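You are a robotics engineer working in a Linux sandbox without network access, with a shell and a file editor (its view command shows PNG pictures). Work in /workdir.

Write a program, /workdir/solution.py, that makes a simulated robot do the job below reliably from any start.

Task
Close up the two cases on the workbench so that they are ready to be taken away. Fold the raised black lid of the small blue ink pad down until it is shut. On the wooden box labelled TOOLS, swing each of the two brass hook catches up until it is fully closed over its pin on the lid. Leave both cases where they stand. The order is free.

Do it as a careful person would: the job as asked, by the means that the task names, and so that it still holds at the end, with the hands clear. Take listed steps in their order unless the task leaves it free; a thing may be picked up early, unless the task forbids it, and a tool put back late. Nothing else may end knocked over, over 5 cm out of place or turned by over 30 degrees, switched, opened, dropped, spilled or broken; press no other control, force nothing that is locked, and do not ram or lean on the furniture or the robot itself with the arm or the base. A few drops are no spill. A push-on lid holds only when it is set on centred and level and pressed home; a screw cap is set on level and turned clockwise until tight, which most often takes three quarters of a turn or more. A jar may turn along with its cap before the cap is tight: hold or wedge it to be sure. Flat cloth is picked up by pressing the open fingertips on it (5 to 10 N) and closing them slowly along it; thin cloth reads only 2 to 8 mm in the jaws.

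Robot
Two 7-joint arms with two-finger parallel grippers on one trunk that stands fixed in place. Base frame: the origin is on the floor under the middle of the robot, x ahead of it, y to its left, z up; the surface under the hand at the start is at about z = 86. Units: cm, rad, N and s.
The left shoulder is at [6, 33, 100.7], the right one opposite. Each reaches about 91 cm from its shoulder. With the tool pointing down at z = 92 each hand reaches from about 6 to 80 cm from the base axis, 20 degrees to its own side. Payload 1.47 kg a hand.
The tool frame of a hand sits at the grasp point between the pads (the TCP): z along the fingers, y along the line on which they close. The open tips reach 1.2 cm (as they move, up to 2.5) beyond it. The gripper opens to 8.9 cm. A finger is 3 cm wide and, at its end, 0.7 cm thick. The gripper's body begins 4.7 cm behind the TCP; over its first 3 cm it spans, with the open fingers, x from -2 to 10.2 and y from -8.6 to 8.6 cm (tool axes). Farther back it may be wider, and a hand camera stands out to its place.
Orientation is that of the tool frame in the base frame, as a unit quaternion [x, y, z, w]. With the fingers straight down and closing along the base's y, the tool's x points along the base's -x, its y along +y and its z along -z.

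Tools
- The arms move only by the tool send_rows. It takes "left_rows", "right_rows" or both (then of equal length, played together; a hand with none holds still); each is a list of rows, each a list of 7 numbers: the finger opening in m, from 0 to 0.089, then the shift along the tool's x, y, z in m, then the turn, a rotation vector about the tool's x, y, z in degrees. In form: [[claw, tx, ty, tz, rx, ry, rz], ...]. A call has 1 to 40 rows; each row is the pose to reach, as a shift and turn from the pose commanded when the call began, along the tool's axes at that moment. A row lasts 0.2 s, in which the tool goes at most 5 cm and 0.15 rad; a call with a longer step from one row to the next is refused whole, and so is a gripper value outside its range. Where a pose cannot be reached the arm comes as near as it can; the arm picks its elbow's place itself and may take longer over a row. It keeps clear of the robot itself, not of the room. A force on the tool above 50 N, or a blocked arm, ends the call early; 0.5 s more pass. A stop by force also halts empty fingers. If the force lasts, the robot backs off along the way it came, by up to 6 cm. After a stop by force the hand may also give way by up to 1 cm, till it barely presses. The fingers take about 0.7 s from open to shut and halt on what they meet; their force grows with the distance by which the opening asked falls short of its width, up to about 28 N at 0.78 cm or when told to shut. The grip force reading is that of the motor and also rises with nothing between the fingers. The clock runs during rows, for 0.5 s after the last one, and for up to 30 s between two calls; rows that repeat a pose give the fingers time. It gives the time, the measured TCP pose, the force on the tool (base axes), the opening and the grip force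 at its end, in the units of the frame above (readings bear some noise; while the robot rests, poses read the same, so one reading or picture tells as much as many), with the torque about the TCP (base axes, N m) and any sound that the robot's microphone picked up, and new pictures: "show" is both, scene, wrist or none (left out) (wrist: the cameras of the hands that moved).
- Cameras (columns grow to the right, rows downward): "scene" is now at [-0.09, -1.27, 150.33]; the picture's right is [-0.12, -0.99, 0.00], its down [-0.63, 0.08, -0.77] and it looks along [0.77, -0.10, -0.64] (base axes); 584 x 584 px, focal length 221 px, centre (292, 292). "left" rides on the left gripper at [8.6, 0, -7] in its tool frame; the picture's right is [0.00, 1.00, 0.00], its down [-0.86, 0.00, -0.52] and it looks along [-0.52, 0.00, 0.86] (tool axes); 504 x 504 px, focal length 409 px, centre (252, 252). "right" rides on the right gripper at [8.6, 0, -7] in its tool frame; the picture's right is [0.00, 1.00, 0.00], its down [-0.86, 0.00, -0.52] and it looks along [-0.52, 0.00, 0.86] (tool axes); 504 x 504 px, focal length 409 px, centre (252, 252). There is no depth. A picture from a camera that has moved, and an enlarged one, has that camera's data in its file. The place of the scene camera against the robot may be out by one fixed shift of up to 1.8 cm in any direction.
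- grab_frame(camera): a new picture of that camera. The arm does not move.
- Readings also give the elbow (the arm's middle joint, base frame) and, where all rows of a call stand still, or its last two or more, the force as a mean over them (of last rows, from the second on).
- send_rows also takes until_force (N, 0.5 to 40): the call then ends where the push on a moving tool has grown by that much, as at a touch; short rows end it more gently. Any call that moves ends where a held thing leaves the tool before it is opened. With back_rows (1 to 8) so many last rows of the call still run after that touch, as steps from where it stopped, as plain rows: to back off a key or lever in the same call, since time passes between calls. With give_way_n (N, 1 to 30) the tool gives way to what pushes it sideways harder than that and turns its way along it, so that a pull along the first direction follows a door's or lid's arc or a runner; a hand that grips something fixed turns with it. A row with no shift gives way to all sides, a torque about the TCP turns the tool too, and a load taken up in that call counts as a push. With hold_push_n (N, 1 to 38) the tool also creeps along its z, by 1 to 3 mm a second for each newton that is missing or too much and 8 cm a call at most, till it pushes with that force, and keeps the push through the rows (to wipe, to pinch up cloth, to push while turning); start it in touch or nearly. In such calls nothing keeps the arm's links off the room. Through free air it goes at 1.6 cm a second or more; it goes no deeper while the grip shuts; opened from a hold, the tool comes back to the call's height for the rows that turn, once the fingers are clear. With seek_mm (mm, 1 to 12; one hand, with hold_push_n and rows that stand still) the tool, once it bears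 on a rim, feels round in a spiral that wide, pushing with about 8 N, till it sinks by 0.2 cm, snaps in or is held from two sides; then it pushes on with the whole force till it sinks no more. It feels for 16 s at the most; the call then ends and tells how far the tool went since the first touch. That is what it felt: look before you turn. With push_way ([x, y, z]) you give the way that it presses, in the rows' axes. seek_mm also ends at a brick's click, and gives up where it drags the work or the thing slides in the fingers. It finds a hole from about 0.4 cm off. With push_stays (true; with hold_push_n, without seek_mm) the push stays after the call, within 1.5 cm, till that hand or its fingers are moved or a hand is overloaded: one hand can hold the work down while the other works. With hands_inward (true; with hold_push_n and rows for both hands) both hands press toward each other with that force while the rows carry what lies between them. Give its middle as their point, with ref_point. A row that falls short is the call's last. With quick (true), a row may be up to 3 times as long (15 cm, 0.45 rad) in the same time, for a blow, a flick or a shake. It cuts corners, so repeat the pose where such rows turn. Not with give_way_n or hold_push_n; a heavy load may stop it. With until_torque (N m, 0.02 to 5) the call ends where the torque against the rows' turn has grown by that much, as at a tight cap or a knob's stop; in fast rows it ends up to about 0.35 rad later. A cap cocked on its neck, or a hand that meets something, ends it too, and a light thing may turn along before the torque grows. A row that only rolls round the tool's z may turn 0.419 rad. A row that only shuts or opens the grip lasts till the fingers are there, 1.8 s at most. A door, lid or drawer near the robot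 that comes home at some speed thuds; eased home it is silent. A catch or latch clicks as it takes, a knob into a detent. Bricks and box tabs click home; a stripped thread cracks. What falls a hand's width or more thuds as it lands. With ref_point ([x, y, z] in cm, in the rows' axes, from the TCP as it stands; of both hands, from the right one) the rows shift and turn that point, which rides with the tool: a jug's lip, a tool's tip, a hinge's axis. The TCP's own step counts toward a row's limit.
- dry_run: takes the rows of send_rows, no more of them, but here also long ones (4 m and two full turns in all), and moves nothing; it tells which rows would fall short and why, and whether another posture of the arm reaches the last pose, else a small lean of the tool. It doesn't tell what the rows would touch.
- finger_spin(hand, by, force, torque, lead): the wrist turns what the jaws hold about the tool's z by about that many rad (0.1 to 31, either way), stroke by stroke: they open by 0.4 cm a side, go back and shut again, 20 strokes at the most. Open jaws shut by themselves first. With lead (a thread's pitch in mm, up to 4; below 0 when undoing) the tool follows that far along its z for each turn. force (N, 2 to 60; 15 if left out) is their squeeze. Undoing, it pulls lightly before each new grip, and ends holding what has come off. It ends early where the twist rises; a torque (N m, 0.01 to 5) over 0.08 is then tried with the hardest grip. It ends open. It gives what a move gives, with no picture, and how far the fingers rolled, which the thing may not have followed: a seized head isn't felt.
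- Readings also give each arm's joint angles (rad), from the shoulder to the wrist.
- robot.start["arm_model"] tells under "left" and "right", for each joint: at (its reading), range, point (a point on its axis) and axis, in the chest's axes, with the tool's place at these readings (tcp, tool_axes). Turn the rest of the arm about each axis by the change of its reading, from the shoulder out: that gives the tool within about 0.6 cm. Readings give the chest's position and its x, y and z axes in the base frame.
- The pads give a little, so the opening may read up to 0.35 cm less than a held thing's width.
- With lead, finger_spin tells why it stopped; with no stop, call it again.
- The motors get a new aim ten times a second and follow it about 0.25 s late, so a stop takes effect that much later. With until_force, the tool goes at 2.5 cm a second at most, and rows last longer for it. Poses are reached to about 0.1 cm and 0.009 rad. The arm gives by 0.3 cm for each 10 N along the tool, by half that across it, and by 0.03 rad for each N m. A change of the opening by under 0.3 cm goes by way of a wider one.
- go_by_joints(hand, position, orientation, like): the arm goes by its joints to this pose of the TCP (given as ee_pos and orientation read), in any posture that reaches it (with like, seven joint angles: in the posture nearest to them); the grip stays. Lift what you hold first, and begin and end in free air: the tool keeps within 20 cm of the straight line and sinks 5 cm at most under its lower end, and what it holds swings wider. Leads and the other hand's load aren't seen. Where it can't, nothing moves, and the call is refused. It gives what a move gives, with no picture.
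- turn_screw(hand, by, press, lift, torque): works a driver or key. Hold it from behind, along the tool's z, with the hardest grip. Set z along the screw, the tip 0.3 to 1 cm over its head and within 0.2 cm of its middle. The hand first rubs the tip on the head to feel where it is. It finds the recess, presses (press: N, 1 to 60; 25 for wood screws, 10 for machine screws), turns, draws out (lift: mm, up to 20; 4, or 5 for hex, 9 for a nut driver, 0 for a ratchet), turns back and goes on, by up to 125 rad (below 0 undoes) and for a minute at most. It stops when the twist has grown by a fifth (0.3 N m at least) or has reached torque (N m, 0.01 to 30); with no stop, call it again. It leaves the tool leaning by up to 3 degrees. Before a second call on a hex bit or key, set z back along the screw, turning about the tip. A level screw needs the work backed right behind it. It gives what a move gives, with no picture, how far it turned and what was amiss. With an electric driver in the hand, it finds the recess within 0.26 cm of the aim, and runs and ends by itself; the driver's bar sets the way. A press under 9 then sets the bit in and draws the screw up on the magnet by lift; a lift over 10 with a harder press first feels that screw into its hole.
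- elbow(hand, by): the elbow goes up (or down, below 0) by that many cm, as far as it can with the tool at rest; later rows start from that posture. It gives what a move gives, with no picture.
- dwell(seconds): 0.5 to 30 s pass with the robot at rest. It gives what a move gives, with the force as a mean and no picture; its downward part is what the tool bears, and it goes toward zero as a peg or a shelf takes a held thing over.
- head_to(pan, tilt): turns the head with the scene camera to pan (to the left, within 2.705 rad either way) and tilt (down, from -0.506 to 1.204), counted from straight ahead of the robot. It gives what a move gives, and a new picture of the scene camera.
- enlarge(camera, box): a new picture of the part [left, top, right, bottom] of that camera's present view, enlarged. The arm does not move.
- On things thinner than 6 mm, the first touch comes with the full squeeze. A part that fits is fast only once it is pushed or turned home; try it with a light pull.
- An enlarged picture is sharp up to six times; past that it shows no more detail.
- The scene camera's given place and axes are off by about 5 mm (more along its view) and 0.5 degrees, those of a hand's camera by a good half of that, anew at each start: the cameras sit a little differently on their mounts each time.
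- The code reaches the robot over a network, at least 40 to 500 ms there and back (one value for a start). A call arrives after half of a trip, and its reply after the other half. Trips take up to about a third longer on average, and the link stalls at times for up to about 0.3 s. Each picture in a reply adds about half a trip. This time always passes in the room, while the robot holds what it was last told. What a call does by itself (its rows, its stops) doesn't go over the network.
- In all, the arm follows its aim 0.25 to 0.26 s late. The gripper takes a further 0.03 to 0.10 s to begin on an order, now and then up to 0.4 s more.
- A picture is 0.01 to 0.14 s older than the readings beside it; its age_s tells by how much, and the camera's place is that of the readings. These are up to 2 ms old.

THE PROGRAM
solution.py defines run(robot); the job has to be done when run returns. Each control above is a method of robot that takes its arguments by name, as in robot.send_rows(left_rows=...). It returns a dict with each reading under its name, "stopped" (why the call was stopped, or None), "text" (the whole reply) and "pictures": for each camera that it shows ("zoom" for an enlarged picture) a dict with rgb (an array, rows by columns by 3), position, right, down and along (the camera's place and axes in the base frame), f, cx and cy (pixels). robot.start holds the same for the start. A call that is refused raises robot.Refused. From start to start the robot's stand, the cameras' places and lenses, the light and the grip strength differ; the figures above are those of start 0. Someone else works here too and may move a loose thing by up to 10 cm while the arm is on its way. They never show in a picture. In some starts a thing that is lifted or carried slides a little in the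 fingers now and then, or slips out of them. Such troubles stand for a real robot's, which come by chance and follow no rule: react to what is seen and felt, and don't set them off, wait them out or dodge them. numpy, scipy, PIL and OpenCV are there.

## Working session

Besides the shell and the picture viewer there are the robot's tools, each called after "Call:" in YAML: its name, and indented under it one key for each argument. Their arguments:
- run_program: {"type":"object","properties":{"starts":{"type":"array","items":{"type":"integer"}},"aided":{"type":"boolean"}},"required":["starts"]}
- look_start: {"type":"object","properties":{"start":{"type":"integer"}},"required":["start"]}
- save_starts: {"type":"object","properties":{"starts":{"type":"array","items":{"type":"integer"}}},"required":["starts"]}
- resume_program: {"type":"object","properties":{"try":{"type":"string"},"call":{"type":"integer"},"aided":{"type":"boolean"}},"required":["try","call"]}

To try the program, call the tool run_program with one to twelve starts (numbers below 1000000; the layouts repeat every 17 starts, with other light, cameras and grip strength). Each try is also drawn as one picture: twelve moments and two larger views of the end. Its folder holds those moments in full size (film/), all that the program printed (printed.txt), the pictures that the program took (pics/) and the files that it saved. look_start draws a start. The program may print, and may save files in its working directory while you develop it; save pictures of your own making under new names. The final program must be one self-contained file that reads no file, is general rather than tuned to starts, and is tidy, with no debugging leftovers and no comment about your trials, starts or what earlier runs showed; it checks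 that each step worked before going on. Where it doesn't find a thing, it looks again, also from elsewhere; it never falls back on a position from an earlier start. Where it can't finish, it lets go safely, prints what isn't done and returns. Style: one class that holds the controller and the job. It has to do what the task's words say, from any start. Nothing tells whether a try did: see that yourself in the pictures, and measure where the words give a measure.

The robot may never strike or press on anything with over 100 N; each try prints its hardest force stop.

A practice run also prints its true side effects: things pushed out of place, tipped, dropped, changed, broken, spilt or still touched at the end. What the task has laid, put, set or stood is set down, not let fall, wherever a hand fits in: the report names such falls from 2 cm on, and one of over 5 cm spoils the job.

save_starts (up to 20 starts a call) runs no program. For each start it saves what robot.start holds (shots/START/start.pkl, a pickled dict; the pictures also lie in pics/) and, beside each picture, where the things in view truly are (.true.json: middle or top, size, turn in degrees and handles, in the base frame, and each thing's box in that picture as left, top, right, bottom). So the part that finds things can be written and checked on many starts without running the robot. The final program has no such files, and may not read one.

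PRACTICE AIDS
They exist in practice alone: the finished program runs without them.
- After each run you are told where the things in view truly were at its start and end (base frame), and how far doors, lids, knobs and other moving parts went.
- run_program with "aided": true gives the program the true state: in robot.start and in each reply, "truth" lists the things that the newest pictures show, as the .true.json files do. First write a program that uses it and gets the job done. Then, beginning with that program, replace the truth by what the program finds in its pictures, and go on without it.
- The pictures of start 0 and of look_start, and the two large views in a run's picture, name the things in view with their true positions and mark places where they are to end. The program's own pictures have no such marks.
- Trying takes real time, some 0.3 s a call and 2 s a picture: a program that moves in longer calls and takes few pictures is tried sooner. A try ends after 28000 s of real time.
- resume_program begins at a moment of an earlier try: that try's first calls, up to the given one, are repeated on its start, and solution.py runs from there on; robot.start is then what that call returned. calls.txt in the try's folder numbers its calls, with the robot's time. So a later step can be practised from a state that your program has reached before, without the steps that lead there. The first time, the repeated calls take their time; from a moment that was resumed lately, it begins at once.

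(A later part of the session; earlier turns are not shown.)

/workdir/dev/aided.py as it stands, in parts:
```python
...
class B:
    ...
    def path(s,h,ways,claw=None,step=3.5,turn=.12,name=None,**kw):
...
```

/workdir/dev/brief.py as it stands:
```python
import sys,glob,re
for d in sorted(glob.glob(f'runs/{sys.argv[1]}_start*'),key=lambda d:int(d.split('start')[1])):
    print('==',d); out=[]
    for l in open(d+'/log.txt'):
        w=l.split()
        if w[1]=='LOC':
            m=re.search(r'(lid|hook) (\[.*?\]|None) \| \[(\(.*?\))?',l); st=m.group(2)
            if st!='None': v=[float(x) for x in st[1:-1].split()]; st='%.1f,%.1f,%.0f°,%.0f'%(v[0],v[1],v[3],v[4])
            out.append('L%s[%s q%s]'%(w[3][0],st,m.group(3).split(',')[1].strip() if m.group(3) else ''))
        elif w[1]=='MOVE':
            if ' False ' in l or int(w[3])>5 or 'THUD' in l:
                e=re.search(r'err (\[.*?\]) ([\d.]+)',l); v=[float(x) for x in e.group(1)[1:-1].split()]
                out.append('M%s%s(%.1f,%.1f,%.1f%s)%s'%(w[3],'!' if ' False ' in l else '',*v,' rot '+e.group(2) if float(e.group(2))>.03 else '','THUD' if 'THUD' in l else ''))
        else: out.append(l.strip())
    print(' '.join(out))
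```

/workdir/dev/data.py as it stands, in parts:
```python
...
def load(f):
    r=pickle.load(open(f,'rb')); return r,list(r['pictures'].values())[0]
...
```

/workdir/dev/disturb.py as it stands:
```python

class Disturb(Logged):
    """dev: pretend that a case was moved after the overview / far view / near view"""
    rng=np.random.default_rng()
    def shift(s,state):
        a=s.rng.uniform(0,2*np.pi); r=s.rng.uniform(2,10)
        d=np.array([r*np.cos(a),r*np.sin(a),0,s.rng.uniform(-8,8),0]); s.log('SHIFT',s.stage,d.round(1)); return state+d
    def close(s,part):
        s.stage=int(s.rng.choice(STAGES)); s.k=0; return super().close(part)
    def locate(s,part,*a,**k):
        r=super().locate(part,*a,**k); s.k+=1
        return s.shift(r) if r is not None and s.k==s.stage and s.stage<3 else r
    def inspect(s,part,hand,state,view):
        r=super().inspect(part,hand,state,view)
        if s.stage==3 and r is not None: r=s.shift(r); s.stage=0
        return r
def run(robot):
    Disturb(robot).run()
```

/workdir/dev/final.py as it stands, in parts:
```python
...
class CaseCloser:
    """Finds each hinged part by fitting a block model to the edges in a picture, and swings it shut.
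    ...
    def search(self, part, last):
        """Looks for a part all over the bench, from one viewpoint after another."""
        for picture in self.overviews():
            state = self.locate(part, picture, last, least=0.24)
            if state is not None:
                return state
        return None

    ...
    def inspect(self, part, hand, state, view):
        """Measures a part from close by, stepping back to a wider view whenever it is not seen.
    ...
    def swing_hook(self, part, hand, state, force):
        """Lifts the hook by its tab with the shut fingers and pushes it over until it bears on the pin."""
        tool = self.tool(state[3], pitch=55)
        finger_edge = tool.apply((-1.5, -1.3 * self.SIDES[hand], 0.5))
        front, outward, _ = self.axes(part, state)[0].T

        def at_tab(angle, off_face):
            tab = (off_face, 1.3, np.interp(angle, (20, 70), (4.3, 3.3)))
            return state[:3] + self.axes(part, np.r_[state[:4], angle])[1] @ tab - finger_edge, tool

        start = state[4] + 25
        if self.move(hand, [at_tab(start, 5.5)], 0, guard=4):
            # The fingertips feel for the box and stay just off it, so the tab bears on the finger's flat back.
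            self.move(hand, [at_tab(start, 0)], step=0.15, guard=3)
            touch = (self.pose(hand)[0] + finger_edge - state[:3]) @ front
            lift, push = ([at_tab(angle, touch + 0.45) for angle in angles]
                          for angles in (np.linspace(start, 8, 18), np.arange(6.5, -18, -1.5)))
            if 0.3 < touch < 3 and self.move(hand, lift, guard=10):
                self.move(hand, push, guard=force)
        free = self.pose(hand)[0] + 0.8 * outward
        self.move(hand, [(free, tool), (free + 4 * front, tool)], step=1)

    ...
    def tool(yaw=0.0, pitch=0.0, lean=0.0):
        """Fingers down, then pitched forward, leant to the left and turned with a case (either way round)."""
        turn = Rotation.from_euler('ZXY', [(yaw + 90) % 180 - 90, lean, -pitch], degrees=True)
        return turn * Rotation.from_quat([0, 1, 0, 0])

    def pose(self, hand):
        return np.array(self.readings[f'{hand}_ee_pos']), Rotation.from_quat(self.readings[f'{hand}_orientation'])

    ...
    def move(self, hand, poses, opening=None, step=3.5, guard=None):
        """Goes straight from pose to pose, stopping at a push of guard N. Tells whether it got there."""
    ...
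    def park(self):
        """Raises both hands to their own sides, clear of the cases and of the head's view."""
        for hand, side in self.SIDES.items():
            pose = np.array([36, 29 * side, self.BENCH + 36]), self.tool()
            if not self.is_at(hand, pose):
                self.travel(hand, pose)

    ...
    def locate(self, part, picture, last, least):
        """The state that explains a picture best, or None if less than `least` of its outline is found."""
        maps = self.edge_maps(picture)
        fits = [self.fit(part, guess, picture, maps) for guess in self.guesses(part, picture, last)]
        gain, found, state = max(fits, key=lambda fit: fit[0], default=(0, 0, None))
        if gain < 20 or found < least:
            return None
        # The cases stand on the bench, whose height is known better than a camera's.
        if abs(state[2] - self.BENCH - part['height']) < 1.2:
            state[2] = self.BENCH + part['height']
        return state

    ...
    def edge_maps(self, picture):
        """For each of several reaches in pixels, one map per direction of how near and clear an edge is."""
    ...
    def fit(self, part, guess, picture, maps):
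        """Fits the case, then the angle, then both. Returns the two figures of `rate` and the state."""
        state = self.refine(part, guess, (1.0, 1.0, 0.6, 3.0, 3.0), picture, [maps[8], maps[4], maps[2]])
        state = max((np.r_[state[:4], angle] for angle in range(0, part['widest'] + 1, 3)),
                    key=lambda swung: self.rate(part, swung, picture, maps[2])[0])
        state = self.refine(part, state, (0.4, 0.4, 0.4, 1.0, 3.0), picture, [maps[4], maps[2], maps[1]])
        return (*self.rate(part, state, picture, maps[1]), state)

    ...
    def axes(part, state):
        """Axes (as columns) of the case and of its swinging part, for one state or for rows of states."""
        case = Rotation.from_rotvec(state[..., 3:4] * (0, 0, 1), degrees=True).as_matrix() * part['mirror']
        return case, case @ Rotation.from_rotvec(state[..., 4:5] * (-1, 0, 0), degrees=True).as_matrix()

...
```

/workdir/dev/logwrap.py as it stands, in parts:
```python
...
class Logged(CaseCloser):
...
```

Call:
run_program:
  starts: [35,36,37,38,39,40]

```text
start 35: the program ran to its end; ended at 156 s after 47 calls; force stops 0; side effects: none; picture: runs/019_start35/film.png
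truly, at the start (base frame, cm): ink pad lid middle [42.0, 9.5, 91.5], turned to 100.2 degrees (shut 0.0, open 150.0); left tool box catch middle [57.7, 22.0, 99.6], turned to 70.0 degrees (shut 0.0, open 70.0); right tool box catch middle [57.7, -8.1, 99.6], turned to 70.0 degrees (shut 0.0, open 70.0); ink pad middle [42.0, 5.0, 86.8], turned 0.0 degrees; tool box lid middle [67.9, 7.0, 103.5], turned to -0.0 degrees (shut 0.0, open 105.0)
truly, at the end (base frame, cm): ink pad lid middle [42.0, 4.8, 87.7], turned to -0.0 degrees (shut 0.0, open 150.0); left tool box catch middle [57.7, 20.2, 101.9], turned to 0.0 degrees (shut 0.0, open 70.0); right tool box catch middle [57.7, -6.2, 101.9], turned to 0.0 degrees (shut 0.0, open 70.0); tool box lid middle [67.9, 7.0, 103.5], turned to -0.0 degrees (shut 0.0, open 105.0); ink pad middle [42.0, 5.1, 86.8], turned 0.0 degrees
truly, parts that move: ink pad lid turns from 0 (shut) to 150 (open) degrees: 100.2 at the start, -0 to 100.2 on the way, -0 at the end; left tool box catch turns from 0 (shut) to 70 (open) degrees: 70 at the start, -0 to 70 on the way, 0 at the end; right tool box catch turns from 0 (shut) to 70 (open) degrees: 70 at the start, -0 to 70 on the way, 0 at the end; tool box lid turns from 0 (shut) to 105 (open) degrees: -0 at the start, -0 to -0 on the way, -0 at the end
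ink pad lid: shut
right hook: shut
left hook: shut

start 36: the program ran to its end; ended at 134 s after 43 calls; force stops 0; side effects: none; picture: runs/019_start36/film.png
truly, at the start (base frame, cm): ink pad lid middle [42.0, 4.5, 91.5], turned to 100.2 degrees (shut 0.0, open 150.0); left tool box catch middle [57.7, 17.0, 99.6], turned to 70.0 degrees (shut 0.0, open 70.0); right tool box catch middle [57.7, -13.1, 99.6], turned to 70.0 degrees (shut 0.0, open 70.0); ink pad middle [42.0, 0.0, 86.8], turned 0.0 degrees; tool box lid middle [67.9, 2.0, 103.5], turned to -0.0 degrees (shut 0.0, open 105.0); tool box middle [68.4, 2.0, 94.5], turned -90.0 degrees
truly, at the end (base frame, cm): ink pad lid middle [42.0, -0.1, 87.7], turned to -0.0 degrees (shut 0.0, open 150.0); left tool box catch middle [57.7, 15.2, 101.9], turned to 0.0 degrees (shut 0.0, open 70.0); right tool box catch middle [57.7, -11.2, 101.9], turned to 0.0 degrees (shut 0.0, open 70.0)
truly, parts that move: ink pad lid turns from 0 (shut) to 150 (open) degrees: 100.2 at the start, -0 to 100.2 on the way, -0 at the end; left tool box catch turns from 0 (shut) to 70 (open) degrees: 70 at the start, -0 to 70 on the way, 0 at the end; right tool box catch turns from 0 (shut) to 70 (open) degrees: 70 at the start, -0 to 70 on the way, 0 at the end; tool box lid turns from 0 (shut) to 105 (open) degrees: -0 at the start, -0 to -0 on the way, -0 at the end
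ink pad lid: shut
right hook: shut
left hook: shut

start 37: the program ran to its end; ended at 175 s after 51 calls; force stops 0; side effects: none; picture: runs/019_start37/film.png
truly, at the start (base frame, cm): ink pad lid middle [42.0, -0.5, 91.5], turned to 100.2 degrees (shut 0.0, open 150.0); left tool box catch middle [57.7, 12.0, 99.6], turned to 70.0 degrees (shut 0.0, open 70.0); right tool box catch middle [57.7, -18.1, 99.6], turned to 70.0 degrees (shut 0.0, open 70.0); ink pad middle [42.0, -5.0, 86.8], turned 0.0 degrees; tool box lid middle [67.9, -3.0, 103.5], turned to -0.0 degrees (shut 0.0, open 105.0)
truly, at the end (base frame, cm): ink pad lid middle [42.0, -5.0, 87.7], turned to -0.0 degrees (shut 0.0, open 150.0); left tool box catch middle [57.7, 10.2, 101.9], turned to 0.0 degrees (shut 0.0, open 70.0); right tool box catch middle [57.7, -16.2, 101.9], turned to 0.0 degrees (shut 0.0, open 70.0); ink pad middle [42.0, -4.7, 86.8], turned 0.0 degrees
truly, parts that move: ink pad lid turns from 0 (shut) to 150 (open) degrees: 100.2 at the start, -0 to 100.2 on the way, -0 at the end; left tool box catch turns from 0 (shut) to 70 (open) degrees: 70 at the start, -0 to 70 on the way, 0 at the end; right tool box catch turns from 0 (shut) to 70 (open) degrees: 70 at the start, -0 to 70 on the way, 0 at the end; tool box lid turns from 0 (shut) to 105 (open) degrees: -0 at the start, -0 to -0 on the way, -0 at the end
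ink pad lid: shut
right hook: shut
left hook: shut

start 38: the program ran to its end; ended at 159 s after 45 calls; force stops 0; side effects: none; picture: runs/019_start38/film.png
truly, at the start (base frame, cm): ink pad lid middle [42.0, 9.5, 91.5], turned to 100.2 degrees (shut 0.0, open 150.0); left tool box catch middle [57.7, 22.0, 99.6], turned to 70.0 degrees (shut 0.0, open 70.0); right tool box catch middle [57.7, -8.1, 99.6], turned to 70.0 degrees (shut 0.0, open 70.0); ink pad middle [42.0, 5.0, 86.8], turned 0.0 degrees; tool box lid middle [67.9, 7.0, 103.5], turned to -0.0 degrees (shut 0.0, open 105.0)
truly, at the end (base frame, cm): ink pad lid middle [42.0, 4.9, 87.7], turned to -0.0 degrees (shut 0.0, open 150.0); left tool box catch middle [57.7, 20.2, 101.9], turned to 0.0 degrees (shut 0.0, open 70.0); right tool box catch middle [57.7, -6.2, 101.9], turned to 0.0 degrees (shut 0.0, open 70.0); tool box lid middle [67.9, 7.0, 103.5], turned to -0.0 degrees (shut 0.0, open 105.0); ink pad middle [42.0, 5.1, 86.8], turned 0.0 degrees
truly, parts that move: ink pad lid turns from 0 (shut) to 150 (open) degrees: 100.2 at the start, -0 to 100.2 on the way, -0 at the end; left tool box catch turns from 0 (shut) to 70 (open) degrees: 70 at the start, -0 to 70 on the way, 0 at the end; right tool box catch turns from 0 (shut) to 70 (open) degrees: 70 at the start, -0 to 70 on the way, 0 at the end; tool box lid turns from 0 (shut) to 105 (open) degrees: -0 at the start, -0 to -0 on the way, -0 at the end
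ink pad lid: shut
right hook: shut
left hook: shut

start 39: the program ran to its end; ended at 148 s after 43 calls; force stops 0; side effects: none; picture: runs/019_start39/film.png
truly, at the start (base frame, cm): ink pad lid middle [42.0, 4.5, 91.5], turned to 100.2 degrees (shut 0.0, open 150.0); left tool box catch middle [57.7, 17.0, 99.6], turned to 70.0 degrees (shut 0.0, open 70.0); right tool box catch middle [57.7, -13.1, 99.6], turned to 70.0 degrees (shut 0.0, open 70.0); tool box lid middle [67.9, 2.0, 103.5], turned to -0.0 degrees (shut 0.0, open 105.0); ink pad middle [42.0, 0.0, 86.8], turned 0.0 degrees
truly, at the end (base frame, cm): ink pad lid middle [42.0, -0.2, 87.7], turned to -0.0 degrees (shut 0.0, open 150.0); left tool box catch middle [57.7, 15.2, 101.9], turned to 0.0 degrees (shut 0.0, open 70.0); right tool box catch middle [57.7, -11.2, 101.9], turned to 0.0 degrees (shut 0.0, open 70.0)
truly, parts that move: ink pad lid turns from 0 (shut) to 150 (open) degrees: 100.2 at the start, -0 to 100.2 on the way, -0 at the end; left tool box catch turns from 0 (shut) to 70 (open) degrees: 70 at the start, -0 to 70 on the way, 0 at the end; right tool box catch turns from 0 (shut) to 70 (open) degrees: 70 at the start, -0 to 70 on the way, 0 at the end; tool box lid turns from 0 (shut) to 105 (open) degrees: -0 at the start, -0 to -0 on the way, -0 at the end
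ink pad lid: shut
right hook: shut
left hook: shut

start 40: the program ran to its end; ended at 153 s after 49 calls; force stops 0; side effects: none; picture: runs/019_start40/film.png
truly, at the start (base frame, cm): ink pad lid middle [42.0, -0.5, 91.5], turned to 100.2 degrees (shut 0.0, open 150.0); left tool box catch middle [57.7, 12.1, 99.6], turned to 70.0 degrees (shut 0.0, open 70.0); right tool box catch middle [57.7, -18.1, 99.6], turned to 70.0 degrees (shut 0.0, open 70.0); ink pad middle [42.0, -5.0, 86.8], turned 0.0 degrees; tool box lid middle [67.9, -3.0, 103.5], turned to -0.0 degrees (shut 0.0, open 105.0)
truly, at the end (base frame, cm): ink pad lid middle [42.0, -5.0, 87.7], turned to -0.0 degrees (shut 0.0, open 150.0); left tool box catch middle [57.7, 10.2, 101.9], turned to 0.0 degrees (shut 0.0, open 70.0); right tool box catch middle [57.7, -16.2, 101.9], turned to 0.0 degrees (shut 0.0, open 70.0); ink pad middle [42.0, -4.8, 86.8], turned 0.0 degrees
truly, parts that move: ink pad lid turns from 0 (shut) to 150 (open) degrees: 100.2 at the start, -0 to 100.2 on the way, -0 at the end; left tool box catch turns from 0 (shut) to 70 (open) degrees: 70 at the start, -0 to 70 on the way, 0 at the end; right tool box catch turns from 0 (shut) to 70 (open) degrees: 70 at the start, -0 to 70 on the way, 0 at the end; tool box lid turns from 0 (shut) to 105 (open) degrees: -0 at the start, -0 to -0 on the way, -0 at the end
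ink pad lid: shut
right hook: shut
left hook: shut
```

```bash
cd /workdir; python3 dev/brief.py 019 | cut -c1-1200
```

```text
== runs/019_start35
Li[43.9,9.2,0°,101 q0.69] Li[42.0,8.3,0°,101 q0.64] 9.5 SHIFT 2 [-3.  -8.3  0.   4.5  0. ] Li[42.0,8.4,0°,101 q0.51] Li[42.0,8.4,-0°,100 q0.7] M37(0.1,0.0,0.1)THUD Li[42.0,8.5,-0°,0 q0.78] Lr[59.5,-5.2,1°,73 q0.38] 59.2 SHIFT 1 [-1.9 -8.   0.   4.   0. ] Lr[58.5,-5.9,-0°,70 q0.48] Lr[58.6,-5.8,0°,69 q0.63] M1!(-1.8,-0.1,-0.1) M18(-0.0,0.1,0.0) M17!(-0.0,-1.0,-0.1) Lr[58.6,-5.8,0°,-0 q0.63] Ll[59.3,19.9,0°,74 q0.36] Ll[59.3,19.3,0°,70 q0.54] 110.6 SHIFT 2 [ 2.3 -1.9  0.   5.4  0. ] Ll[59.2,19.4,0°,70 q0.62] Ll[59.3,19.3,-0°,70 q0.64] M1!(-2.5,0.0,0.1) M18(-0.0,0.0,-0.1) M17!(0.0,1.5,-0.2) Ll[59.2,19.3,0°,0 q0.63]
== runs/019_start36
Li[43.3,4.0,-0°,101 q0.7] 3.3 SHIFT 1 [ 6.1 -3.6  0.   2.3  0. ] Li[41.8,3.6,0°,101 q0.5] Li[41.8,3.6,-0°,100 q0.62] M37!(-0.1,1.6,0.3) M1(0.2,0.1,0.1)THUD Li[41.7,3.9,-0°,-0 q0.75] Lr[59.4,-10.2,0°,69 q0.41] 47.3 SHIFT 1 [ 6.2 -2.1  0.  -3.9  0. ] Lr[58.0,-10.5,0°,70 q0.46] Lr[58.0,-10.6,0°,69 q0.56] M1!(-1.2,-0.1,0.1) M18(-0.1,-0.0,0.1) M17!(-0.1,-1.3,-0.1) Lr[58.0,-10.5,0°,0 q0.62] Ll[59.3,14.8,-0°,70 q0.39] 90.1 SHIFT 1 [-1.1 -7.8  0.  -4.2  0. ] Ll[58.8,14.6,0°,69 q0.53] Ll[58.9,14.6,-0°,69 q0.64] M1!(-2.1,-0.2,-0.0) M18(-0.0,0.0,-0.1) M17!(0.1,1.3,-0.2) Ll[58.9,14.6,0°,-0 q0.6]
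== runs/019_start37
Li[43.1,-2.0,-0°,102 q0.67] 3.3 SHIFT 1 [ 6.3 -1.2  0.  -3.5  0. ] Li[41.9,-1.1,0°,100 q0.67] Li[42.0,-1.2,-0°,100 q0.7] M37(-0.0,-0.0,0.1)THUD Li[42.0,-0.8,0°,-0 q0.78] Lr[59.0,-16.4,-1°,71 q0.44] Lr[58.6,-15.4,0°,70 q0.57] 56.2 SHIFT 2 [8.2 2.2 0.  1.  0. ] Lr[None q0.05] Lr[58.5,-15.4,-0°,70 q0.51] Lr[58.6,-15.4,0°,70 q0.63] M1!(-1.8,-0.1,0.0) M18(0.0,-0.1,0.1) M17!(-0.1,-1.5,-0.3) Lr[58.6,-15.4,0°,-0 q0.65] Ll[59.3,8.7,-1°,69 q0.48] Ll[58.4,9.3,1°,69 q0.5] 116.6 SHIFT 2 [1.2 4.8 0.  0.4 0. ] Ll[None q0.26] Ll[58.5,9.3,0°,69 q0.5] Ll[58.6,9.2,1°,70 q0.6] M1!(-1.8,0.0,0.0) M18(-0.1,0.0,-0.0) M17!(0.1,1.6,-0.3) Ll[58.6,9.2,0°,0 q0.58]
== runs/019_start38
Li[41.0,9.4,0°,102 q0.72] Li[42.2,8.3,0°,101 q0.61] 10.0 SHIFT 2 [ 0.4 -9.3  0.   2.7  0. ] Li[42.1,8.4,0°,101 q0.47] Li[42.1,8.3,0°,100 q0.63] M37(0.1,-0.0,0.0)THUD Li[42.1,8.6,0°,-0 q0.75] Lr[57.4,-4.7,1°,70 q0.39] 60.6 SHIFT 1 [ 5.6  4.3  0.  -7.2  0. ] Lr[58.4,-5.9,0°,69 q0.47] Lr[58.4,-5.8,0°,69 q0.58] M1!(-1.6,-0.0,-0.0) M18(0.1,-0.0,0.1) M17!(-0.0,-1.1,-0.1) Lr[58.5,-5.8,0°,-0 q0.57] Ll[57.1,20.3,1°,68 q0.37] 111.2 SHIFT 1 [2.7 7.7 0.  4.3 0. ] Ll[58.2,19.4,0°,69 q0.47] Ll[58.1,19.5,-0°,70 q0.6] M1!(-1.3,-0.2,-0.1) M18(-0.0,0.1,0.2) M17!(0.0,1.3,-0.3) Ll[58.1,19.5,-0°,-0 q0.53]
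== runs/019_start39
Li[42.6,3.1,0°,103 q0.71] 3.7 SHIFT 1 [ 2.4 -6.9  0.  -5.4  0. ] Li[42.0,3.6,0°,101 q0.67] Li[41.8,3.6,-0°,100 q0.69] M37(-0.1,-0.1,0.0)THUD Li[41.8,3.8,-0°,-0 q0.76] Lr[58.7,-11.0,1°,70 q0.42] 50.6 SHIFT 1 [ 1.4 -1.5  0.  -2.2  0. ] Lr[58.0,-10.6,-0°,70 q0.52] Lr[57.9,-10.6,-0°,70 q0.61] M1!(-1.1,-0.0,-0.2) M18(0.0,0.0,-0.1) M17!(-0.0,-1.3,-0.1) Lr[57.9,-10.6,-0°,0 q0.63] Ll[58.3,14.1,0°,70 q0.36] 95.3 SHIFT 1 [ 4.5 -1.1  0.  -6.   0. ] Ll[58.5,14.6,0°,69 q0.48] Ll[58.8,14.6,-0°,69 q0.59] M1!(-2.0,-0.0,0.1) M18(-0.0,0.1,0.0) M17!(-0.1,1.2,-0.2) Ll[58.8,14.6,-0°,-1 q0.52]
== runs/019_start40
Li[42.9,-1.6,-0°,102 q0.7] Li[42.4,-1.2,0°,101 q0.67] 8.2 SHIFT 2 [-3.6 -5.4  0.   4.   0. ] Li[None q0.38] Li[42.4,-1.2,0°,101 q0.57] Li[42.7,-1.4,0°,100 q0.71] M37(-0.0,0.1,-0.0)THUD Li[42.6,-1.0,0°,-0 q0.76] Lr[58.9,-15.8,0°,73 q0.36] 59.6 SHIFT 1 [ 6.1 -2.8  0.  -5.1  0. ] Lr[59.4,-15.5,0°,70 q0.52] Lr[59.6,-15.5,1°,70 q0.63] M1!(-2.8,-0.1,-0.1) M18(-0.0,-0.1,0.1) M17!(0.1,-1.3,-0.2) Lr[59.6,-15.5,1°,-0 q0.65] Ll[58.9,9.3,-0°,71 q0.39] Ll[58.4,9.7,0°,70 q0.53] 109.2 SHIFT 2 [3.1 1.  0.  4.9 0. ] Ll[58.4,9.6,1°,70 q0.63] Ll[58.3,9.6,0°,70 q0.62] M1!(-1.5,0.0,0.1) M18(-0.0,-0.0,-0.0) M17!(0.0,1.3,-0.2) Ll[58.3,9.6,0°,-0 q0.59]
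```

```bash
cd /workdir
cat > dev/zerr.py <<'EOF'
import sys,glob,pickle,numpy as np
sys.path.insert(0,'dev')
from final import CaseCloser
class R: start={}
s=CaseCloser(R)
out={}
seen=set()
for d in sorted(glob.glob('runs/01[689]_start*')):
    k=d.split('start')[1]
    if k in seen: continue
    seen.add(k); row=[]
    for name in ('ink pad lid','right hook','left hook'):
        part=[p for p in s.parts if p['name']==name][0]
        c=[pickle.load(open(f,'rb')) for f in sorted(glob.glob(d+'/*.pkl'))]
        c=[x for x in c if x['name']==name and x['seen'] is not None and x['seen'][4]>60][-1]
        g,f,st=s.fit(part,c['seen'],c['pic'],s.edge_maps(c['pic']))
        row.append(st[2]-86-part['height'])
    print(k,np.round(row,2))
EOF
python3 dev/zerr.py
```

```text
24 [ 0.33  0.08 -0.1 ]
25 [-0.38 -0.53 -0.6 ]
26 [-0.23 -0.03 -0.01]
30 [-0.16  0.1   0.01]
31 [-0.05 -0.32 -0.12]
32 [ 0.06 -0.18  0.18]
33 [-0.28 -0.03 -0.55]
34 [-0.61 -0.43 -0.13]
27 [-0.45 -0.25 -0.08]
35 [-0.22 -0.17  0.1 ]
36 [ 0.16 -0.12 -0.03]
37 [-0.36 -0.25 -0.45]
38 [-0.06  0.04  0.13]
39 [ 0.5   0.2  -0.43]
40 [-1.2  -0.15  0.  ]
```

```bash
cd /workdir
python3 - <<'EOF'
s=open('dev/final.py').read()
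old=s[s.index("        start = state[4] + 25\n"):s.index("        free = self.pose(hand)[0] + 0.8 * outward")]
new='''        # The fingertips feel for the box and stay just off it, so the tab bears on the finger's flat back.
        start = state[4] + 25
        if (self.move(hand, [at_tab(start, 6.5)], 0, guard=4)
                and not self.move(hand, [at_tab(start, 0)], step=0.18, guard=3)):
            off_face = (self.pose(hand)[0] + finger_edge - state[:3]) @ front + 0.45
            if self.move(hand, [at_tab(angle, off_face) for angle in np.linspace(start, 8, 18)], guard=10):
                self.move(hand, [at_tab(angle, off_face) for angle in np.arange(6.5, -18, -1.5)], guard=force)
'''
s=s.replace(old,new)
s=s.replace("part['height']) < 1.2:","part['height']) < 2:")
open('dev/final.py','w').write(s)
EOF
(cat dev/final.py dev/logwrap.py; echo "STAGES=[3]"; cat dev/disturb.py) > solution.py; python3 -m py_compile solution.py
```

```text
(no output)
```

Call:
run_program:
  starts: [41,42,43,44,45,46]

```text
start 41: the program ran to its end; ended at 172 s after 56 calls; force stops 0; side effects: none; picture: runs/020_start41/film.png
truly, at the start (base frame, cm): ink pad lid middle [42.0, 9.5, 91.5], turned to 100.2 degrees (shut 0.0, open 150.0); left tool box catch middle [57.7, 22.0, 99.6], turned to 70.0 degrees (shut 0.0, open 70.0); right tool box catch middle [57.7, -8.1, 99.6], turned to 70.0 degrees (shut 0.0, open 70.0); ink pad middle [42.0, 5.0, 86.8], turned 0.0 degrees; tool box lid middle [67.9, 7.0, 103.5], turned to -0.0 degrees (shut 0.0, open 105.0); tool box middle [68.4, 7.0, 94.5], turned -90.0 degrees
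truly, at the end (base frame, cm): ink pad lid middle [42.0, 4.7, 87.7], turned to -0.0 degrees (shut 0.0, open 150.0); left tool box catch middle [58.5, 19.1, 101.9], turned to 0.6 degrees (shut 0.0, open 70.0); right tool box catch middle [58.6, -7.3, 101.9], turned to 0.0 degrees (shut 0.0, open 70.0); ink pad middle [42.0, 5.0, 86.8], turned 0.0 degrees; tool box lid middle [68.7, 6.0, 103.5], turned to -0.0 degrees (shut 0.0, open 105.0)
truly, parts that move: ink pad lid turns from 0 (shut) to 150 (open) degrees: 100.2 at the start, -0 to 100.2 on the way, -0 at the end; left tool box catch turns from 0 (shut) to 70 (open) degrees: 70 at the start, -0 to 70 on the way, 0.6 at the end; right tool box catch turns from 0 (shut) to 70 (open) degrees: 70 at the start, -0 to 70 on the way, 0 at the end; tool box lid turns from 0 (shut) to 105 (open) degrees: -0 at the start, -0 to -0 on the way, -0 at the end
ink pad lid: shut
right hook: shut
left hook: shut

start 42: the program ran to its end; ended at 256 s after 69 calls; force stops 0; side effects: none; picture: runs/020_start42/film.png
truly, at the start (base frame, cm): ink pad lid middle [42.0, 4.5, 91.5], turned to 100.2 degrees (shut 0.0, open 150.0); left tool box catch middle [57.7, 17.1, 99.6], turned to 70.0 degrees (shut 0.0, open 70.0); right tool box catch middle [57.7, -13.1, 99.6], turned to 70.0 degrees (shut 0.0, open 70.0); ink pad middle [42.0, 0.0, 86.8], turned 0.0 degrees; tool box lid middle [67.9, 2.0, 103.5], turned to -0.0 degrees (shut 0.0, open 105.0)
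truly, at the end (base frame, cm): ink pad lid middle [41.9, 0.0, 87.7], turned to -0.0 degrees (shut 0.0, open 150.0); left tool box catch middle [57.7, 15.2, 101.9], turned to 0.0 degrees (shut 0.0, open 70.0); right tool box catch middle [57.7, -11.2, 101.9], turned to 0.0 degrees (shut 0.0, open 70.0)
truly, parts that move: ink pad lid turns from 0 (shut) to 150 (open) degrees: 100.2 at the start, -0 to 100.2 on the way, -0 at the end; left tool box catch turns from 0 (shut) to 70 (open) degrees: 70 at the start, -0 to 70 on the way, 0 at the end; right tool box catch turns from 0 (shut) to 70 (open) degrees: 70 at the start, -0 to 70 on the way, 0 at the end; tool box lid turns from 0 (shut) to 105 (open) degrees: -0 at the start, -0 to -0 on the way, -0 at the end
ink pad lid: shut
right hook: shut
left hook: shut

start 43: the program ran to its end; ended at 227 s after 68 calls; force stops 0; side effects: none; picture: runs/020_start43/film.png
truly, at the start (base frame, cm): ink pad lid middle [42.0, 9.5, 91.5], turned to 100.2 degrees (shut 0.0, open 150.0); left tool box catch middle [57.7, 22.1, 99.6], turned to 70.0 degrees (shut 0.0, open 70.0); right tool box catch middle [57.7, -8.1, 99.6], turned to 70.0 degrees (shut 0.0, open 70.0); tool box lid middle [67.9, 7.0, 103.5], turned to -0.0 degrees (shut 0.0, open 105.0); ink pad middle [42.0, 5.0, 86.8], turned 0.0 degrees
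truly, at the end (base frame, cm): ink pad lid middle [42.0, 4.9, 87.7], turned to -0.0 degrees (shut 0.0, open 150.0); left tool box catch middle [57.7, 18.7, 101.9], turned to 0.0 degrees (shut 0.0, open 70.0); right tool box catch middle [58.3, -7.6, 101.9], turned to 0.0 degrees (shut 0.0, open 70.0); ink pad middle [42.0, 5.1, 86.8], turned 0.0 degrees; tool box lid middle [68.1, 5.8, 103.5], turned to -0.0 degrees (shut 0.0, open 105.0)
truly, parts that move: ink pad lid turns from 0 (shut) to 150 (open) degrees: 100.2 at the start, -0 to 100.2 on the way, -0 at the end; left tool box catch turns from 0 (shut) to 70 (open) degrees: 70 at the start, -0 to 70 on the way, 0 at the end; right tool box catch turns from 0 (shut) to 70 (open) degrees: 70 at the start, -0 to 70 on the way, 0 at the end; tool box lid turns from 0 (shut) to 105 (open) degrees: -0 at the start, -0 to -0 on the way, -0 at the end
ink pad lid: shut
right hook: shut
left hook: shut

start 44: the program ran to its end; ended at 212 s after 62 calls; force stops 0; side effects: none; picture: runs/020_start44/film.png
truly, at the start (base frame, cm): ink pad lid middle [42.0, 4.5, 91.5], turned to 100.2 degrees (shut 0.0, open 150.0); left tool box catch middle [57.7, 17.0, 99.6], turned to 70.0 degrees (shut 0.0, open 70.0); right tool box catch middle [57.7, -13.1, 99.6], turned to 70.0 degrees (shut 0.0, open 70.0); ink pad middle [42.0, 0.0, 86.8], turned 0.0 degrees; tool box lid middle [67.9, 2.0, 103.5], turned to -0.0 degrees (shut 0.0, open 105.0); tool box middle [68.4, 2.0, 94.5], turned -90.0 degrees
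truly, at the end (base frame, cm): ink pad lid middle [41.9, 0.0, 87.7], turned to -0.0 degrees (shut 0.0, open 150.0); left tool box catch middle [58.5, 13.3, 101.9], turned to 0.0 degrees (shut 0.0, open 70.0); right tool box catch middle [59.4, -13.0, 101.9], turned to 0.0 degrees (shut 0.0, open 70.0)
truly, parts that move: ink pad lid turns from 0 (shut) to 150 (open) degrees: 100.2 at the start, -0 to 100.2 on the way, -0 at the end; left tool box catch turns from 0 (shut) to 70 (open) degrees: 70 at the start, -0 to 70 on the way, 0 at the end; right tool box catch turns from 0 (shut) to 70 (open) degrees: 70 at the start, -0 to 70 on the way, 0 at the end; tool box lid turns from 0 (shut) to 105 (open) degrees: -0 at the start, -0 to 0.3 on the way, -0 at the end
ink pad lid: shut
right hook: shut
left hook: shut

start 45: the program ran to its end; ended at 262 s after 70 calls; force stops 0; side effects: none; picture: runs/020_start45/film.png
truly, at the start (base frame, cm): ink pad lid middle [42.0, 9.5, 91.5], turned to 100.2 degrees (shut 0.0, open 150.0); left tool box catch middle [57.7, 22.0, 99.6], turned to 70.0 degrees (shut 0.0, open 70.0); right tool box catch middle [57.7, -8.1, 99.6], turned to 70.0 degrees (shut 0.0, open 70.0); ink pad middle [42.0, 5.0, 86.8], turned 0.0 degrees; tool box lid middle [67.9, 7.0, 103.5], turned to -0.0 degrees (shut 0.0, open 105.0); tool box middle [68.4, 7.0, 94.5], turned -90.0 degrees
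truly, at the end (base frame, cm): ink pad lid middle [41.9, 4.8, 87.7], turned to -0.0 degrees (shut 0.0, open 150.0); left tool box catch middle [57.7, 20.1, 101.9], turned to 0.0 degrees (shut 0.0, open 70.0); right tool box catch middle [57.7, -6.2, 101.9], turned to 0.0 degrees (shut 0.0, open 70.0); tool box lid middle [67.8, 7.0, 103.5], turned to -0.0 degrees (shut 0.0, open 105.0); ink pad middle [41.9, 5.0, 86.8], turned 0.0 degrees
truly, parts that move: ink pad lid turns from 0 (shut) to 150 (open) degrees: 100.2 at the start, -0 to 100.2 on the way, -0 at the end; left tool box catch turns from 0 (shut) to 70 (open) degrees: 70 at the start, 0 to 70 on the way, 0 at the end; right tool box catch turns from 0 (shut) to 70 (open) degrees: 70 at the start, -0 to 70 on the way, 0 at the end; tool box lid turns from 0 (shut) to 105 (open) degrees: -0 at the start, -0 to -0 on the way, -0 at the end
ink pad lid: shut
right hook: shut
left hook: shut

start 46: the program ran to its end; ended at 255 s after 71 calls; force stops 0; side effects: none; picture: runs/020_start46/film.png
truly, at the start (base frame, cm): ink pad lid middle [42.0, 4.5, 91.5], turned to 100.2 degrees (shut 0.0, open 150.0); left tool box catch middle [57.7, 17.1, 99.6], turned to 70.0 degrees (shut 0.0, open 70.0); right tool box catch middle [57.7, -13.1, 99.6], turned to 70.0 degrees (shut 0.0, open 70.0); ink pad middle [42.0, 0.0, 86.8], turned 0.0 degrees; tool box lid middle [67.9, 2.0, 103.5], turned to -0.0 degrees (shut 0.0, open 105.0)
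truly, at the end (base frame, cm): ink pad lid middle [42.1, -0.9, 87.7], turned to -0.0 degrees (shut 0.0, open 150.0); left tool box catch middle [57.7, 15.2, 101.9], turned to 0.0 degrees (shut 0.0, open 70.0); right tool box catch middle [57.8, -11.2, 101.9], turned to 0.0 degrees (shut 0.0, open 70.0)
truly, parts that move: ink pad lid turns from 0 (shut) to 150 (open) degrees: 100.2 at the start, -0 to 100.2 on the way, -0 at the end; left tool box catch turns from 0 (shut) to 70 (open) degrees: 70 at the start, -0 to 70 on the way, 0 at the end; right tool box catch turns from 0 (shut) to 70 (open) degrees: 70 at the start, -0 to 70 on the way, 0 at the end; tool box lid turns from 0 (shut) to 105 (open) degrees: -0 at the start, -0 to -0 on the way, -0 at the end
ink pad lid: shut
right hook: shut
left hook: shut
```

```bash
cd /workdir; python3 dev/brief.py 020 | sed -e 's/L[ilr]\[\([^]]*\),\([^],]*\) q[^]]*\]/L\2/g' | cut -c1-900
```

```text
== runs/020_start41
L102 L102 L101 17.5 SHIFT 3 [-3.3  3.9  0.   4.6  0. ] M37!(-0.1,1.9,1.6)THUD Li[None q0.28] L0 L0 L70 L69 L70 71.3 SHIFT 3 [-2.1  0.4  0.  -7.8  0. ] L69 L69 M1!(-1.1,0.1,-0.0) M18(0.1,0.1,-0.1) M17!(-0.1,-1.0,0.1) L-1 L69 L70 L70 139.6 SHIFT 3 [-0.6 -2.5  0.   3.9  0. ] M1!(-0.4,-0.1,-0.0) M18(-0.1,0.2,-0.2) M17!(-0.1,1.9,-0.2) L1 L1
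== runs/020_start42
L101 L101 L100 20.1 SHIFT 3 [-1.8 -3.2  0.  -4.7  0. ] M37(-0.1,0.1,0.1) L101 L100 M37(-0.1,-0.0,-0.1)THUD L1 L74 L70 L70 102.4 SHIFT 3 [-3.8 -4.   0.  -1.4  0. ] Lr[None q0.18] L69 L70 M1!(-1.8,0.2,0.2) M18(-0.0,-0.1,0.1) M17!(0.1,-1.3,-0.3) L0 L73 L70 L70 191.1 SHIFT 3 [-0.3  2.8  0.   7.   0. ] L69 L69 L69 M1!(-1.9,0.1,-0.1) M18(0.1,-0.0,-0.1) M17!(-0.0,1.2,-0.1) L-0
== runs/020_start43
L102 L102 L101 19.2 SHIFT 3 [ 1.6 -2.7  0.  -1.5  0. ] M37(-0.0,0.0,-0.0) L100 L100 M37(-0.1,-0.1,0.1)THUD L-0 L72 L70 L69 97.6 SHIFT 3 [5.4 0.8 0.  7.2 0. ] M1!(-2.4,1.2,3.8 rot 0.057) L69 L69 M1!(-0.9,0.1,0.1) M18(-0.0,-0.1,0.0) M17!(0.0,-1.0,-0.1) L-1 L69 L69 L70 161.6 SHIFT 3 [2.1 1.8 0.  1.6 0. ] M1!(-2.5,-0.1,-0.0) M18(-0.0,0.4,-0.2) M17!(-0.1,1.7,-0.4) Ll[None q0.13] L60 L58 M1!(-1.8,0.0,0.0) M18(-0.0,-0.1,-0.1) M17!(0.0,1.3,-0.1) L-1
== runs/020_start44
L102 L101 L101 17.0 SHIFT 3 [-4.8 -5.1  0.   2.1  0. ] M37(0.1,0.0,0.0) L102 L101 M37(0.2,0.0,0.1)THUD L0 L70 L69 L69 102.4 SHIFT 3 [1.  5.5 0.  6.5 0. ] M1!(-3.4,-0.3,0.0) M18(-0.1,0.0,0.1) M17!(0.0,-0.3,-0.0) L69 L68 M1!(-1.7,-0.1,0.2) M18(-0.1,-0.1,-0.0) M17!(0.0,-1.4,-0.1) L-1 L70 L69 L69 181.1 SHIFT 3 [ 2.2 -2.4  0.  -1.8  0. ] M1!(-4.0,0.1,-0.0) M18(-0.0,0.2,-0.4) M17!(0.1,1.6,0.2) L-0 L-0
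== runs/020_start45
L102 L102 L101 19.2 SHIFT 3 [ 4.9 -4.5  0.  -4.2  0. ] M37(0.1,-0.1,0.0) L100 L101 M37!(0.1,1.6,0.7) M1(0.0,0.1,-0.0)THUD L0 L70 L70 L69 100.5 SHIFT 3 [ 2.9 -7.5  0.   4.8  0. ] Lr[None q0.15] L69 L69 M1!(-1.8,0.2,0.1) M18(0.1,0.1,-0.0) M17!(-0.0,-1.5,-0.3) L-0 L69 L70 L70 181.2 SHIFT 3 [ 4.1  6.8  0.  -7.4  0. ] Ll[None q0.04] L70 L70 M1!(-1.8,0.0,-0.1) M18(0.0,0.1,-0.0) M17!(-0.0,1.7,-0.4) L-0 M1!(2.3,-1.1,-2.5 rot 0.142)
== runs/020_start46
L102 L101 L100 17.5 SHIFT 3 [-8.7 -3.8  0.   6.5  0. ] M37(0.0,0.1,-0.0) Li[None q0.3] L101 L100 M37(-0.1,0.1,-0.0)THUD L-0 L71 L70 L70 104.4 SHIFT 3 [ 1.4 -6.2  0.  -1.1  0. ] Lr[None q0.34] L70 L70 M1!(-1.9,-0.1,0.1) M18(0.0,0.1,0.0) M17!(-0.1,-1.5,-0.2) L-0 L68 L69 L70 186.2 SHIFT 3 [-3.8  3.7  0.   4.7  0. ] Ll[None q0.16] L69 L70 M1!(-2.8,-0.1,-0.2) M18(0.0,-0.0,0.1) M17!(0.0,1.4,-0.2) L0
```

```bash
cd /workdir; grep "MOVE left" runs/020_start45/log.txt | tail -16 | sed -e 's/goal//' | cut -c1-230; tail -3 runs/020_start45/calls.txt
```

```text
1.5 MOVE left 1 {} True  [ 36.  29. 122.] err [-0.16  0.12  0.05] 0.002 F [0.4, -0.1, -0.3]  q [0.946, -0.548, -0.471, 1.716, -0.253, 1.913, -2.693] 
172.1 MOVE left 1 {} True  [ 41.61  14.64 112.4 ] err [-0.02  0.08 -0.01] 0.002 F [-1.0, 0.6, -0.8]  q [0.913, -0.621, -0.209, 2.295, -0.517, 1.094, -2.272] 
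181.2 MOVE left 1 {'guard': 6} True  [ 50.62  20.67 106.4 ] err [ 0.04 -0.05  0.02] 0.002 F [0.2, -0.4, 1.0]  q [0.623, -0.539, -0.314, 2.562, -1.07, 0.422, -2.012] 
192.3 MOVE left 1 {'guard': 4} True  [55.56 31.32 96.88] err [-0.27 -0.04 -0.  ] 0.005 F [-0.1, 0.7, -0.1]  q [1.098, -0.358, -1.196, 2.386, -2.492, 0.049, -1.03] 
200.7 MOVE left 1 {'step': 0.18, 'guard': 3} True  [62.   30.47 96.88] err [ 0.28  0.03 -0.08] 0.004 F [0.4, -0.4, 0.6]  q [1.784, -0.311, -1.833, 2.15, -2.409, 0.037, -1.087] 
202.4 MOVE left 2 {'step': 1} True  [58.42 31.82 96.8 ] err [-0.12 -0.07 -0.01] 0.003 F [-0.4, 0.3, 0.4]  q [1.381, -0.33, -1.468, 2.276, -2.51, 0.035, -1.018] 
207.5 MOVE left 1 {'guard': 6} True  [ 54.94  28.4  106.4 ] err [ 0.18 -0.04 -0.07] 0.004 F [-0.1, 0.2, 0.5]  q [-0.188, -0.171, 0.166, 2.042, -2.798, -0.422, -0.394] 
211.8 MOVE left 1 {} True  [ 45.17  23.13 112.4 ] err [0.07 0.07 0.18] 0.004 F [1.0, 1.0, 0.2]  q [-0.426, -0.204, 0.586, 1.747, -3.044, -1.042, 0.024] 
223.1 MOVE left 1 {'guard': 6} True  [ 50.52  20.63 106.4 ] err [-0.15 -0.08  0.  ] 0.008 F [0.1, 0.1, -1.0]  q [-0.705, -0.447, 0.855, 2.115, -2.815, -0.468, 0.021] 
231.4 MOVE left 1 {'guard': 4} True  [50.89 23.61 96.9 ] err [-0.13  0.17  0.1 ] 0.007 F [-0.1, 0.5, 0.2]  q [-0.518, -0.356, 0.691, 2.435, -2.731, -0.045, -0.148] 
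237.9 MOVE left 1 {'step': 0.18, 'guard': 3} False  [57.39 23.59 96.9 ] err [-1.83  0.04 -0.09] 0.004 F [-0.4, 0.5, 0.4] stopped in row 28 (left hand): the force on the tool changed q [-0.812, -0.213, 0.939, 2.314, -2.571, -0.003,
243.0 MOVE left 18 {'guard': 10} True  [ 55.11  22.29 102.54] err [ 0.    0.09 -0.01] 0.006 F [0.1, 0.9, 1.2]  q [-0.876, -0.36, 0.956, 2.206, -2.52, -0.218, -0.34] 
244.8 MOVE left 17 {'guard': 4.5} False  [ 55.1   20.36 102.95] err [-0.01  1.68 -0.37] 0.005 F [-0.1, 0.6, 0.5] stopped in row 5 (left hand): the force on the tool changed  q [-0.866, -0.356, 0.951, 2.206, -2.52, -0.218, -0.346] 
246.5 MOVE left 2 {'step': 1} True  [ 51.09  22.85 102.58] err [-0.04 -0.01 -0.03] 0.004 F [-0.5, -0.1, 0.5]  q [-0.592, -0.447, 0.686, 2.337, -2.543, -0.225, -0.333] 
249.1 MOVE left 1 {'guard': 6} True  [ 50.65  20.62 106.4 ] err [ 0.06 -0.04 -0.01] 0.005 F [-0.3, 0.8, 0.6]  q [-0.874, -0.534, 0.906, 2.133, -2.529, -0.513, -0.253] 
255.6 MOVE left 1 {} False  [ 36.  29. 122.] err [ 2.32 -1.15 -2.48] 0.142 F [0.1, 0.5, -0.4]  q [-1.395, -0.093, 1.44, 1.36, -3.06, -1.651, 0.063] 
68 249.4 s grab_frame
69 255.6 s send_rows
70 261.8 s go_by_joints
```

View /workdir/runs/020_start45/film.png

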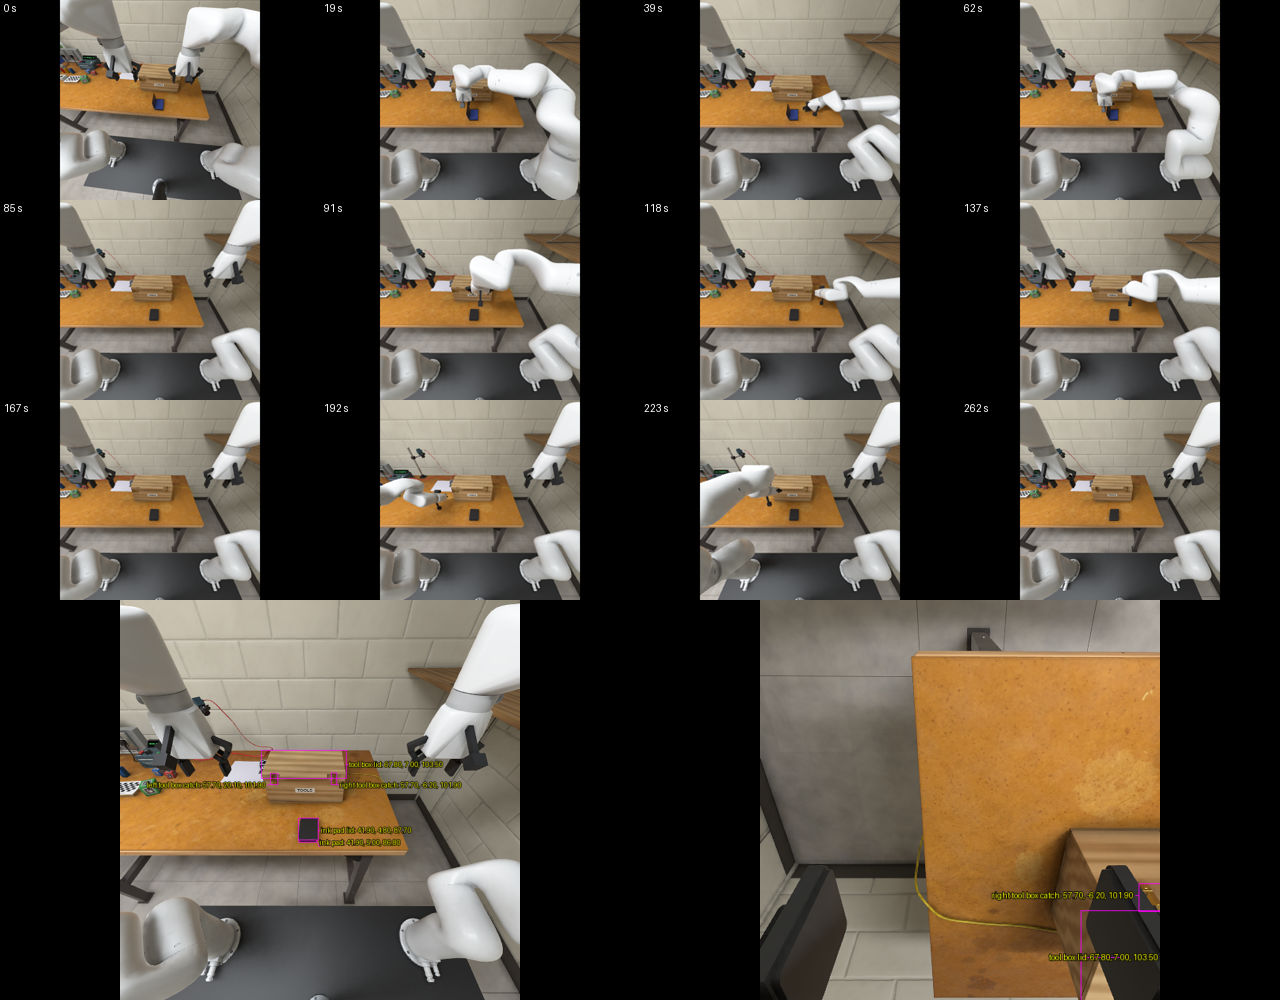

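```bash
cd /workdir
sed -i 's/np.linspace(start, 8, 18)\], guard=10)/np.linspace(start, 8, 18)], guard=6)/' dev/final.py; grep -n "guard=6" dev/final.py
cat > dev/prologue.py <<'EOF'

def prologue(robot,configs):
    s=CaseCloser(robot); pad,rh,lh=s.parts
    st=s.inspect(pad,'right',s.search(pad,None),'far')
    yaw,dx,dy,push=configs[int(round((st[1]-3.6)/5))+1]; print('CONFIG',yaw,dx,dy,push)
    D=Rotation.from_quat([0,1,0,0]); Z=lambda a:Rotation.from_euler('z',a,degrees=True)
    c=st[:3]+s.axes(pad,st)[0]@(0,-3.7,0)
    e=st[:3]+s.axes(pad,st)[1]@(0,-6.5,0)
    t0=Z(st[3])*Rotation.from_euler('x',-10,degrees=True)*D
    s.move('right',[(e+t0.apply((0,0,-6)),t0)],2.6); s.move('right',[(e,t0)],step=1)
    s.move('right',[(e,t0)]*5,0)
    P=[(c+k*np.array([dx,dy,0])+Z(k*yaw).apply(e-c)+(0,0,.1),Z(k*yaw)*t0) for k in np.linspace(0,1,50)]
    print(s.move('right',P))
    p,t=s.pose('right'); s.move('right',[(p,t)]*4,2.6); s.move('right',[(p+t.apply((0,0,-8)),t)])
    s.move('right',[(p+(0,0,22),t)]); s.move('right',[(p+(0,0,22),Z(k*yaw)*t0) for k in np.linspace(1,0,10)]); s.park()
    if push:
        h='right' if push>0 else 'left'; b=s.search(rh if push>0 else lh,None); t=s.tool(0,55); y=b[1]+(-2 if push>0 else 2)
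        s.move(h,[(np.array([b[0]-10,y,108]),t),(np.array([b[0]-6,y,96.5]),t)],0)
        s.move(h,[(np.array([b[0]-3+abs(push),y,95.5]),t)],step=.6); s.move(h,[(np.array([b[0]-9,y,96]),t),(np.array([b[0]-12,y,108]),t)]); s.park()
    return s.readings
def run(robot):
    r=prologue(robot,CONFIGS)
    j=Logged(robot); j.readings=r; j.run()
EOF
(cat dev/final.py dev/logwrap.py; echo "CONFIGS=[(25,-3,-8,5),(-25,3,9,-5),(90,-4,0,0)]"; cat dev/prologue.py) > solution.py; python3 -m py_compile solution.py
```

```text
119:            elif not self.move(hand, [pose], self.OPEN if part['hook'] else self.STRADDLE, guard=6):
191:            if self.move(hand, [at_tab(angle, off_face) for angle in np.linspace(start, 8, 18)], guard=6):
```

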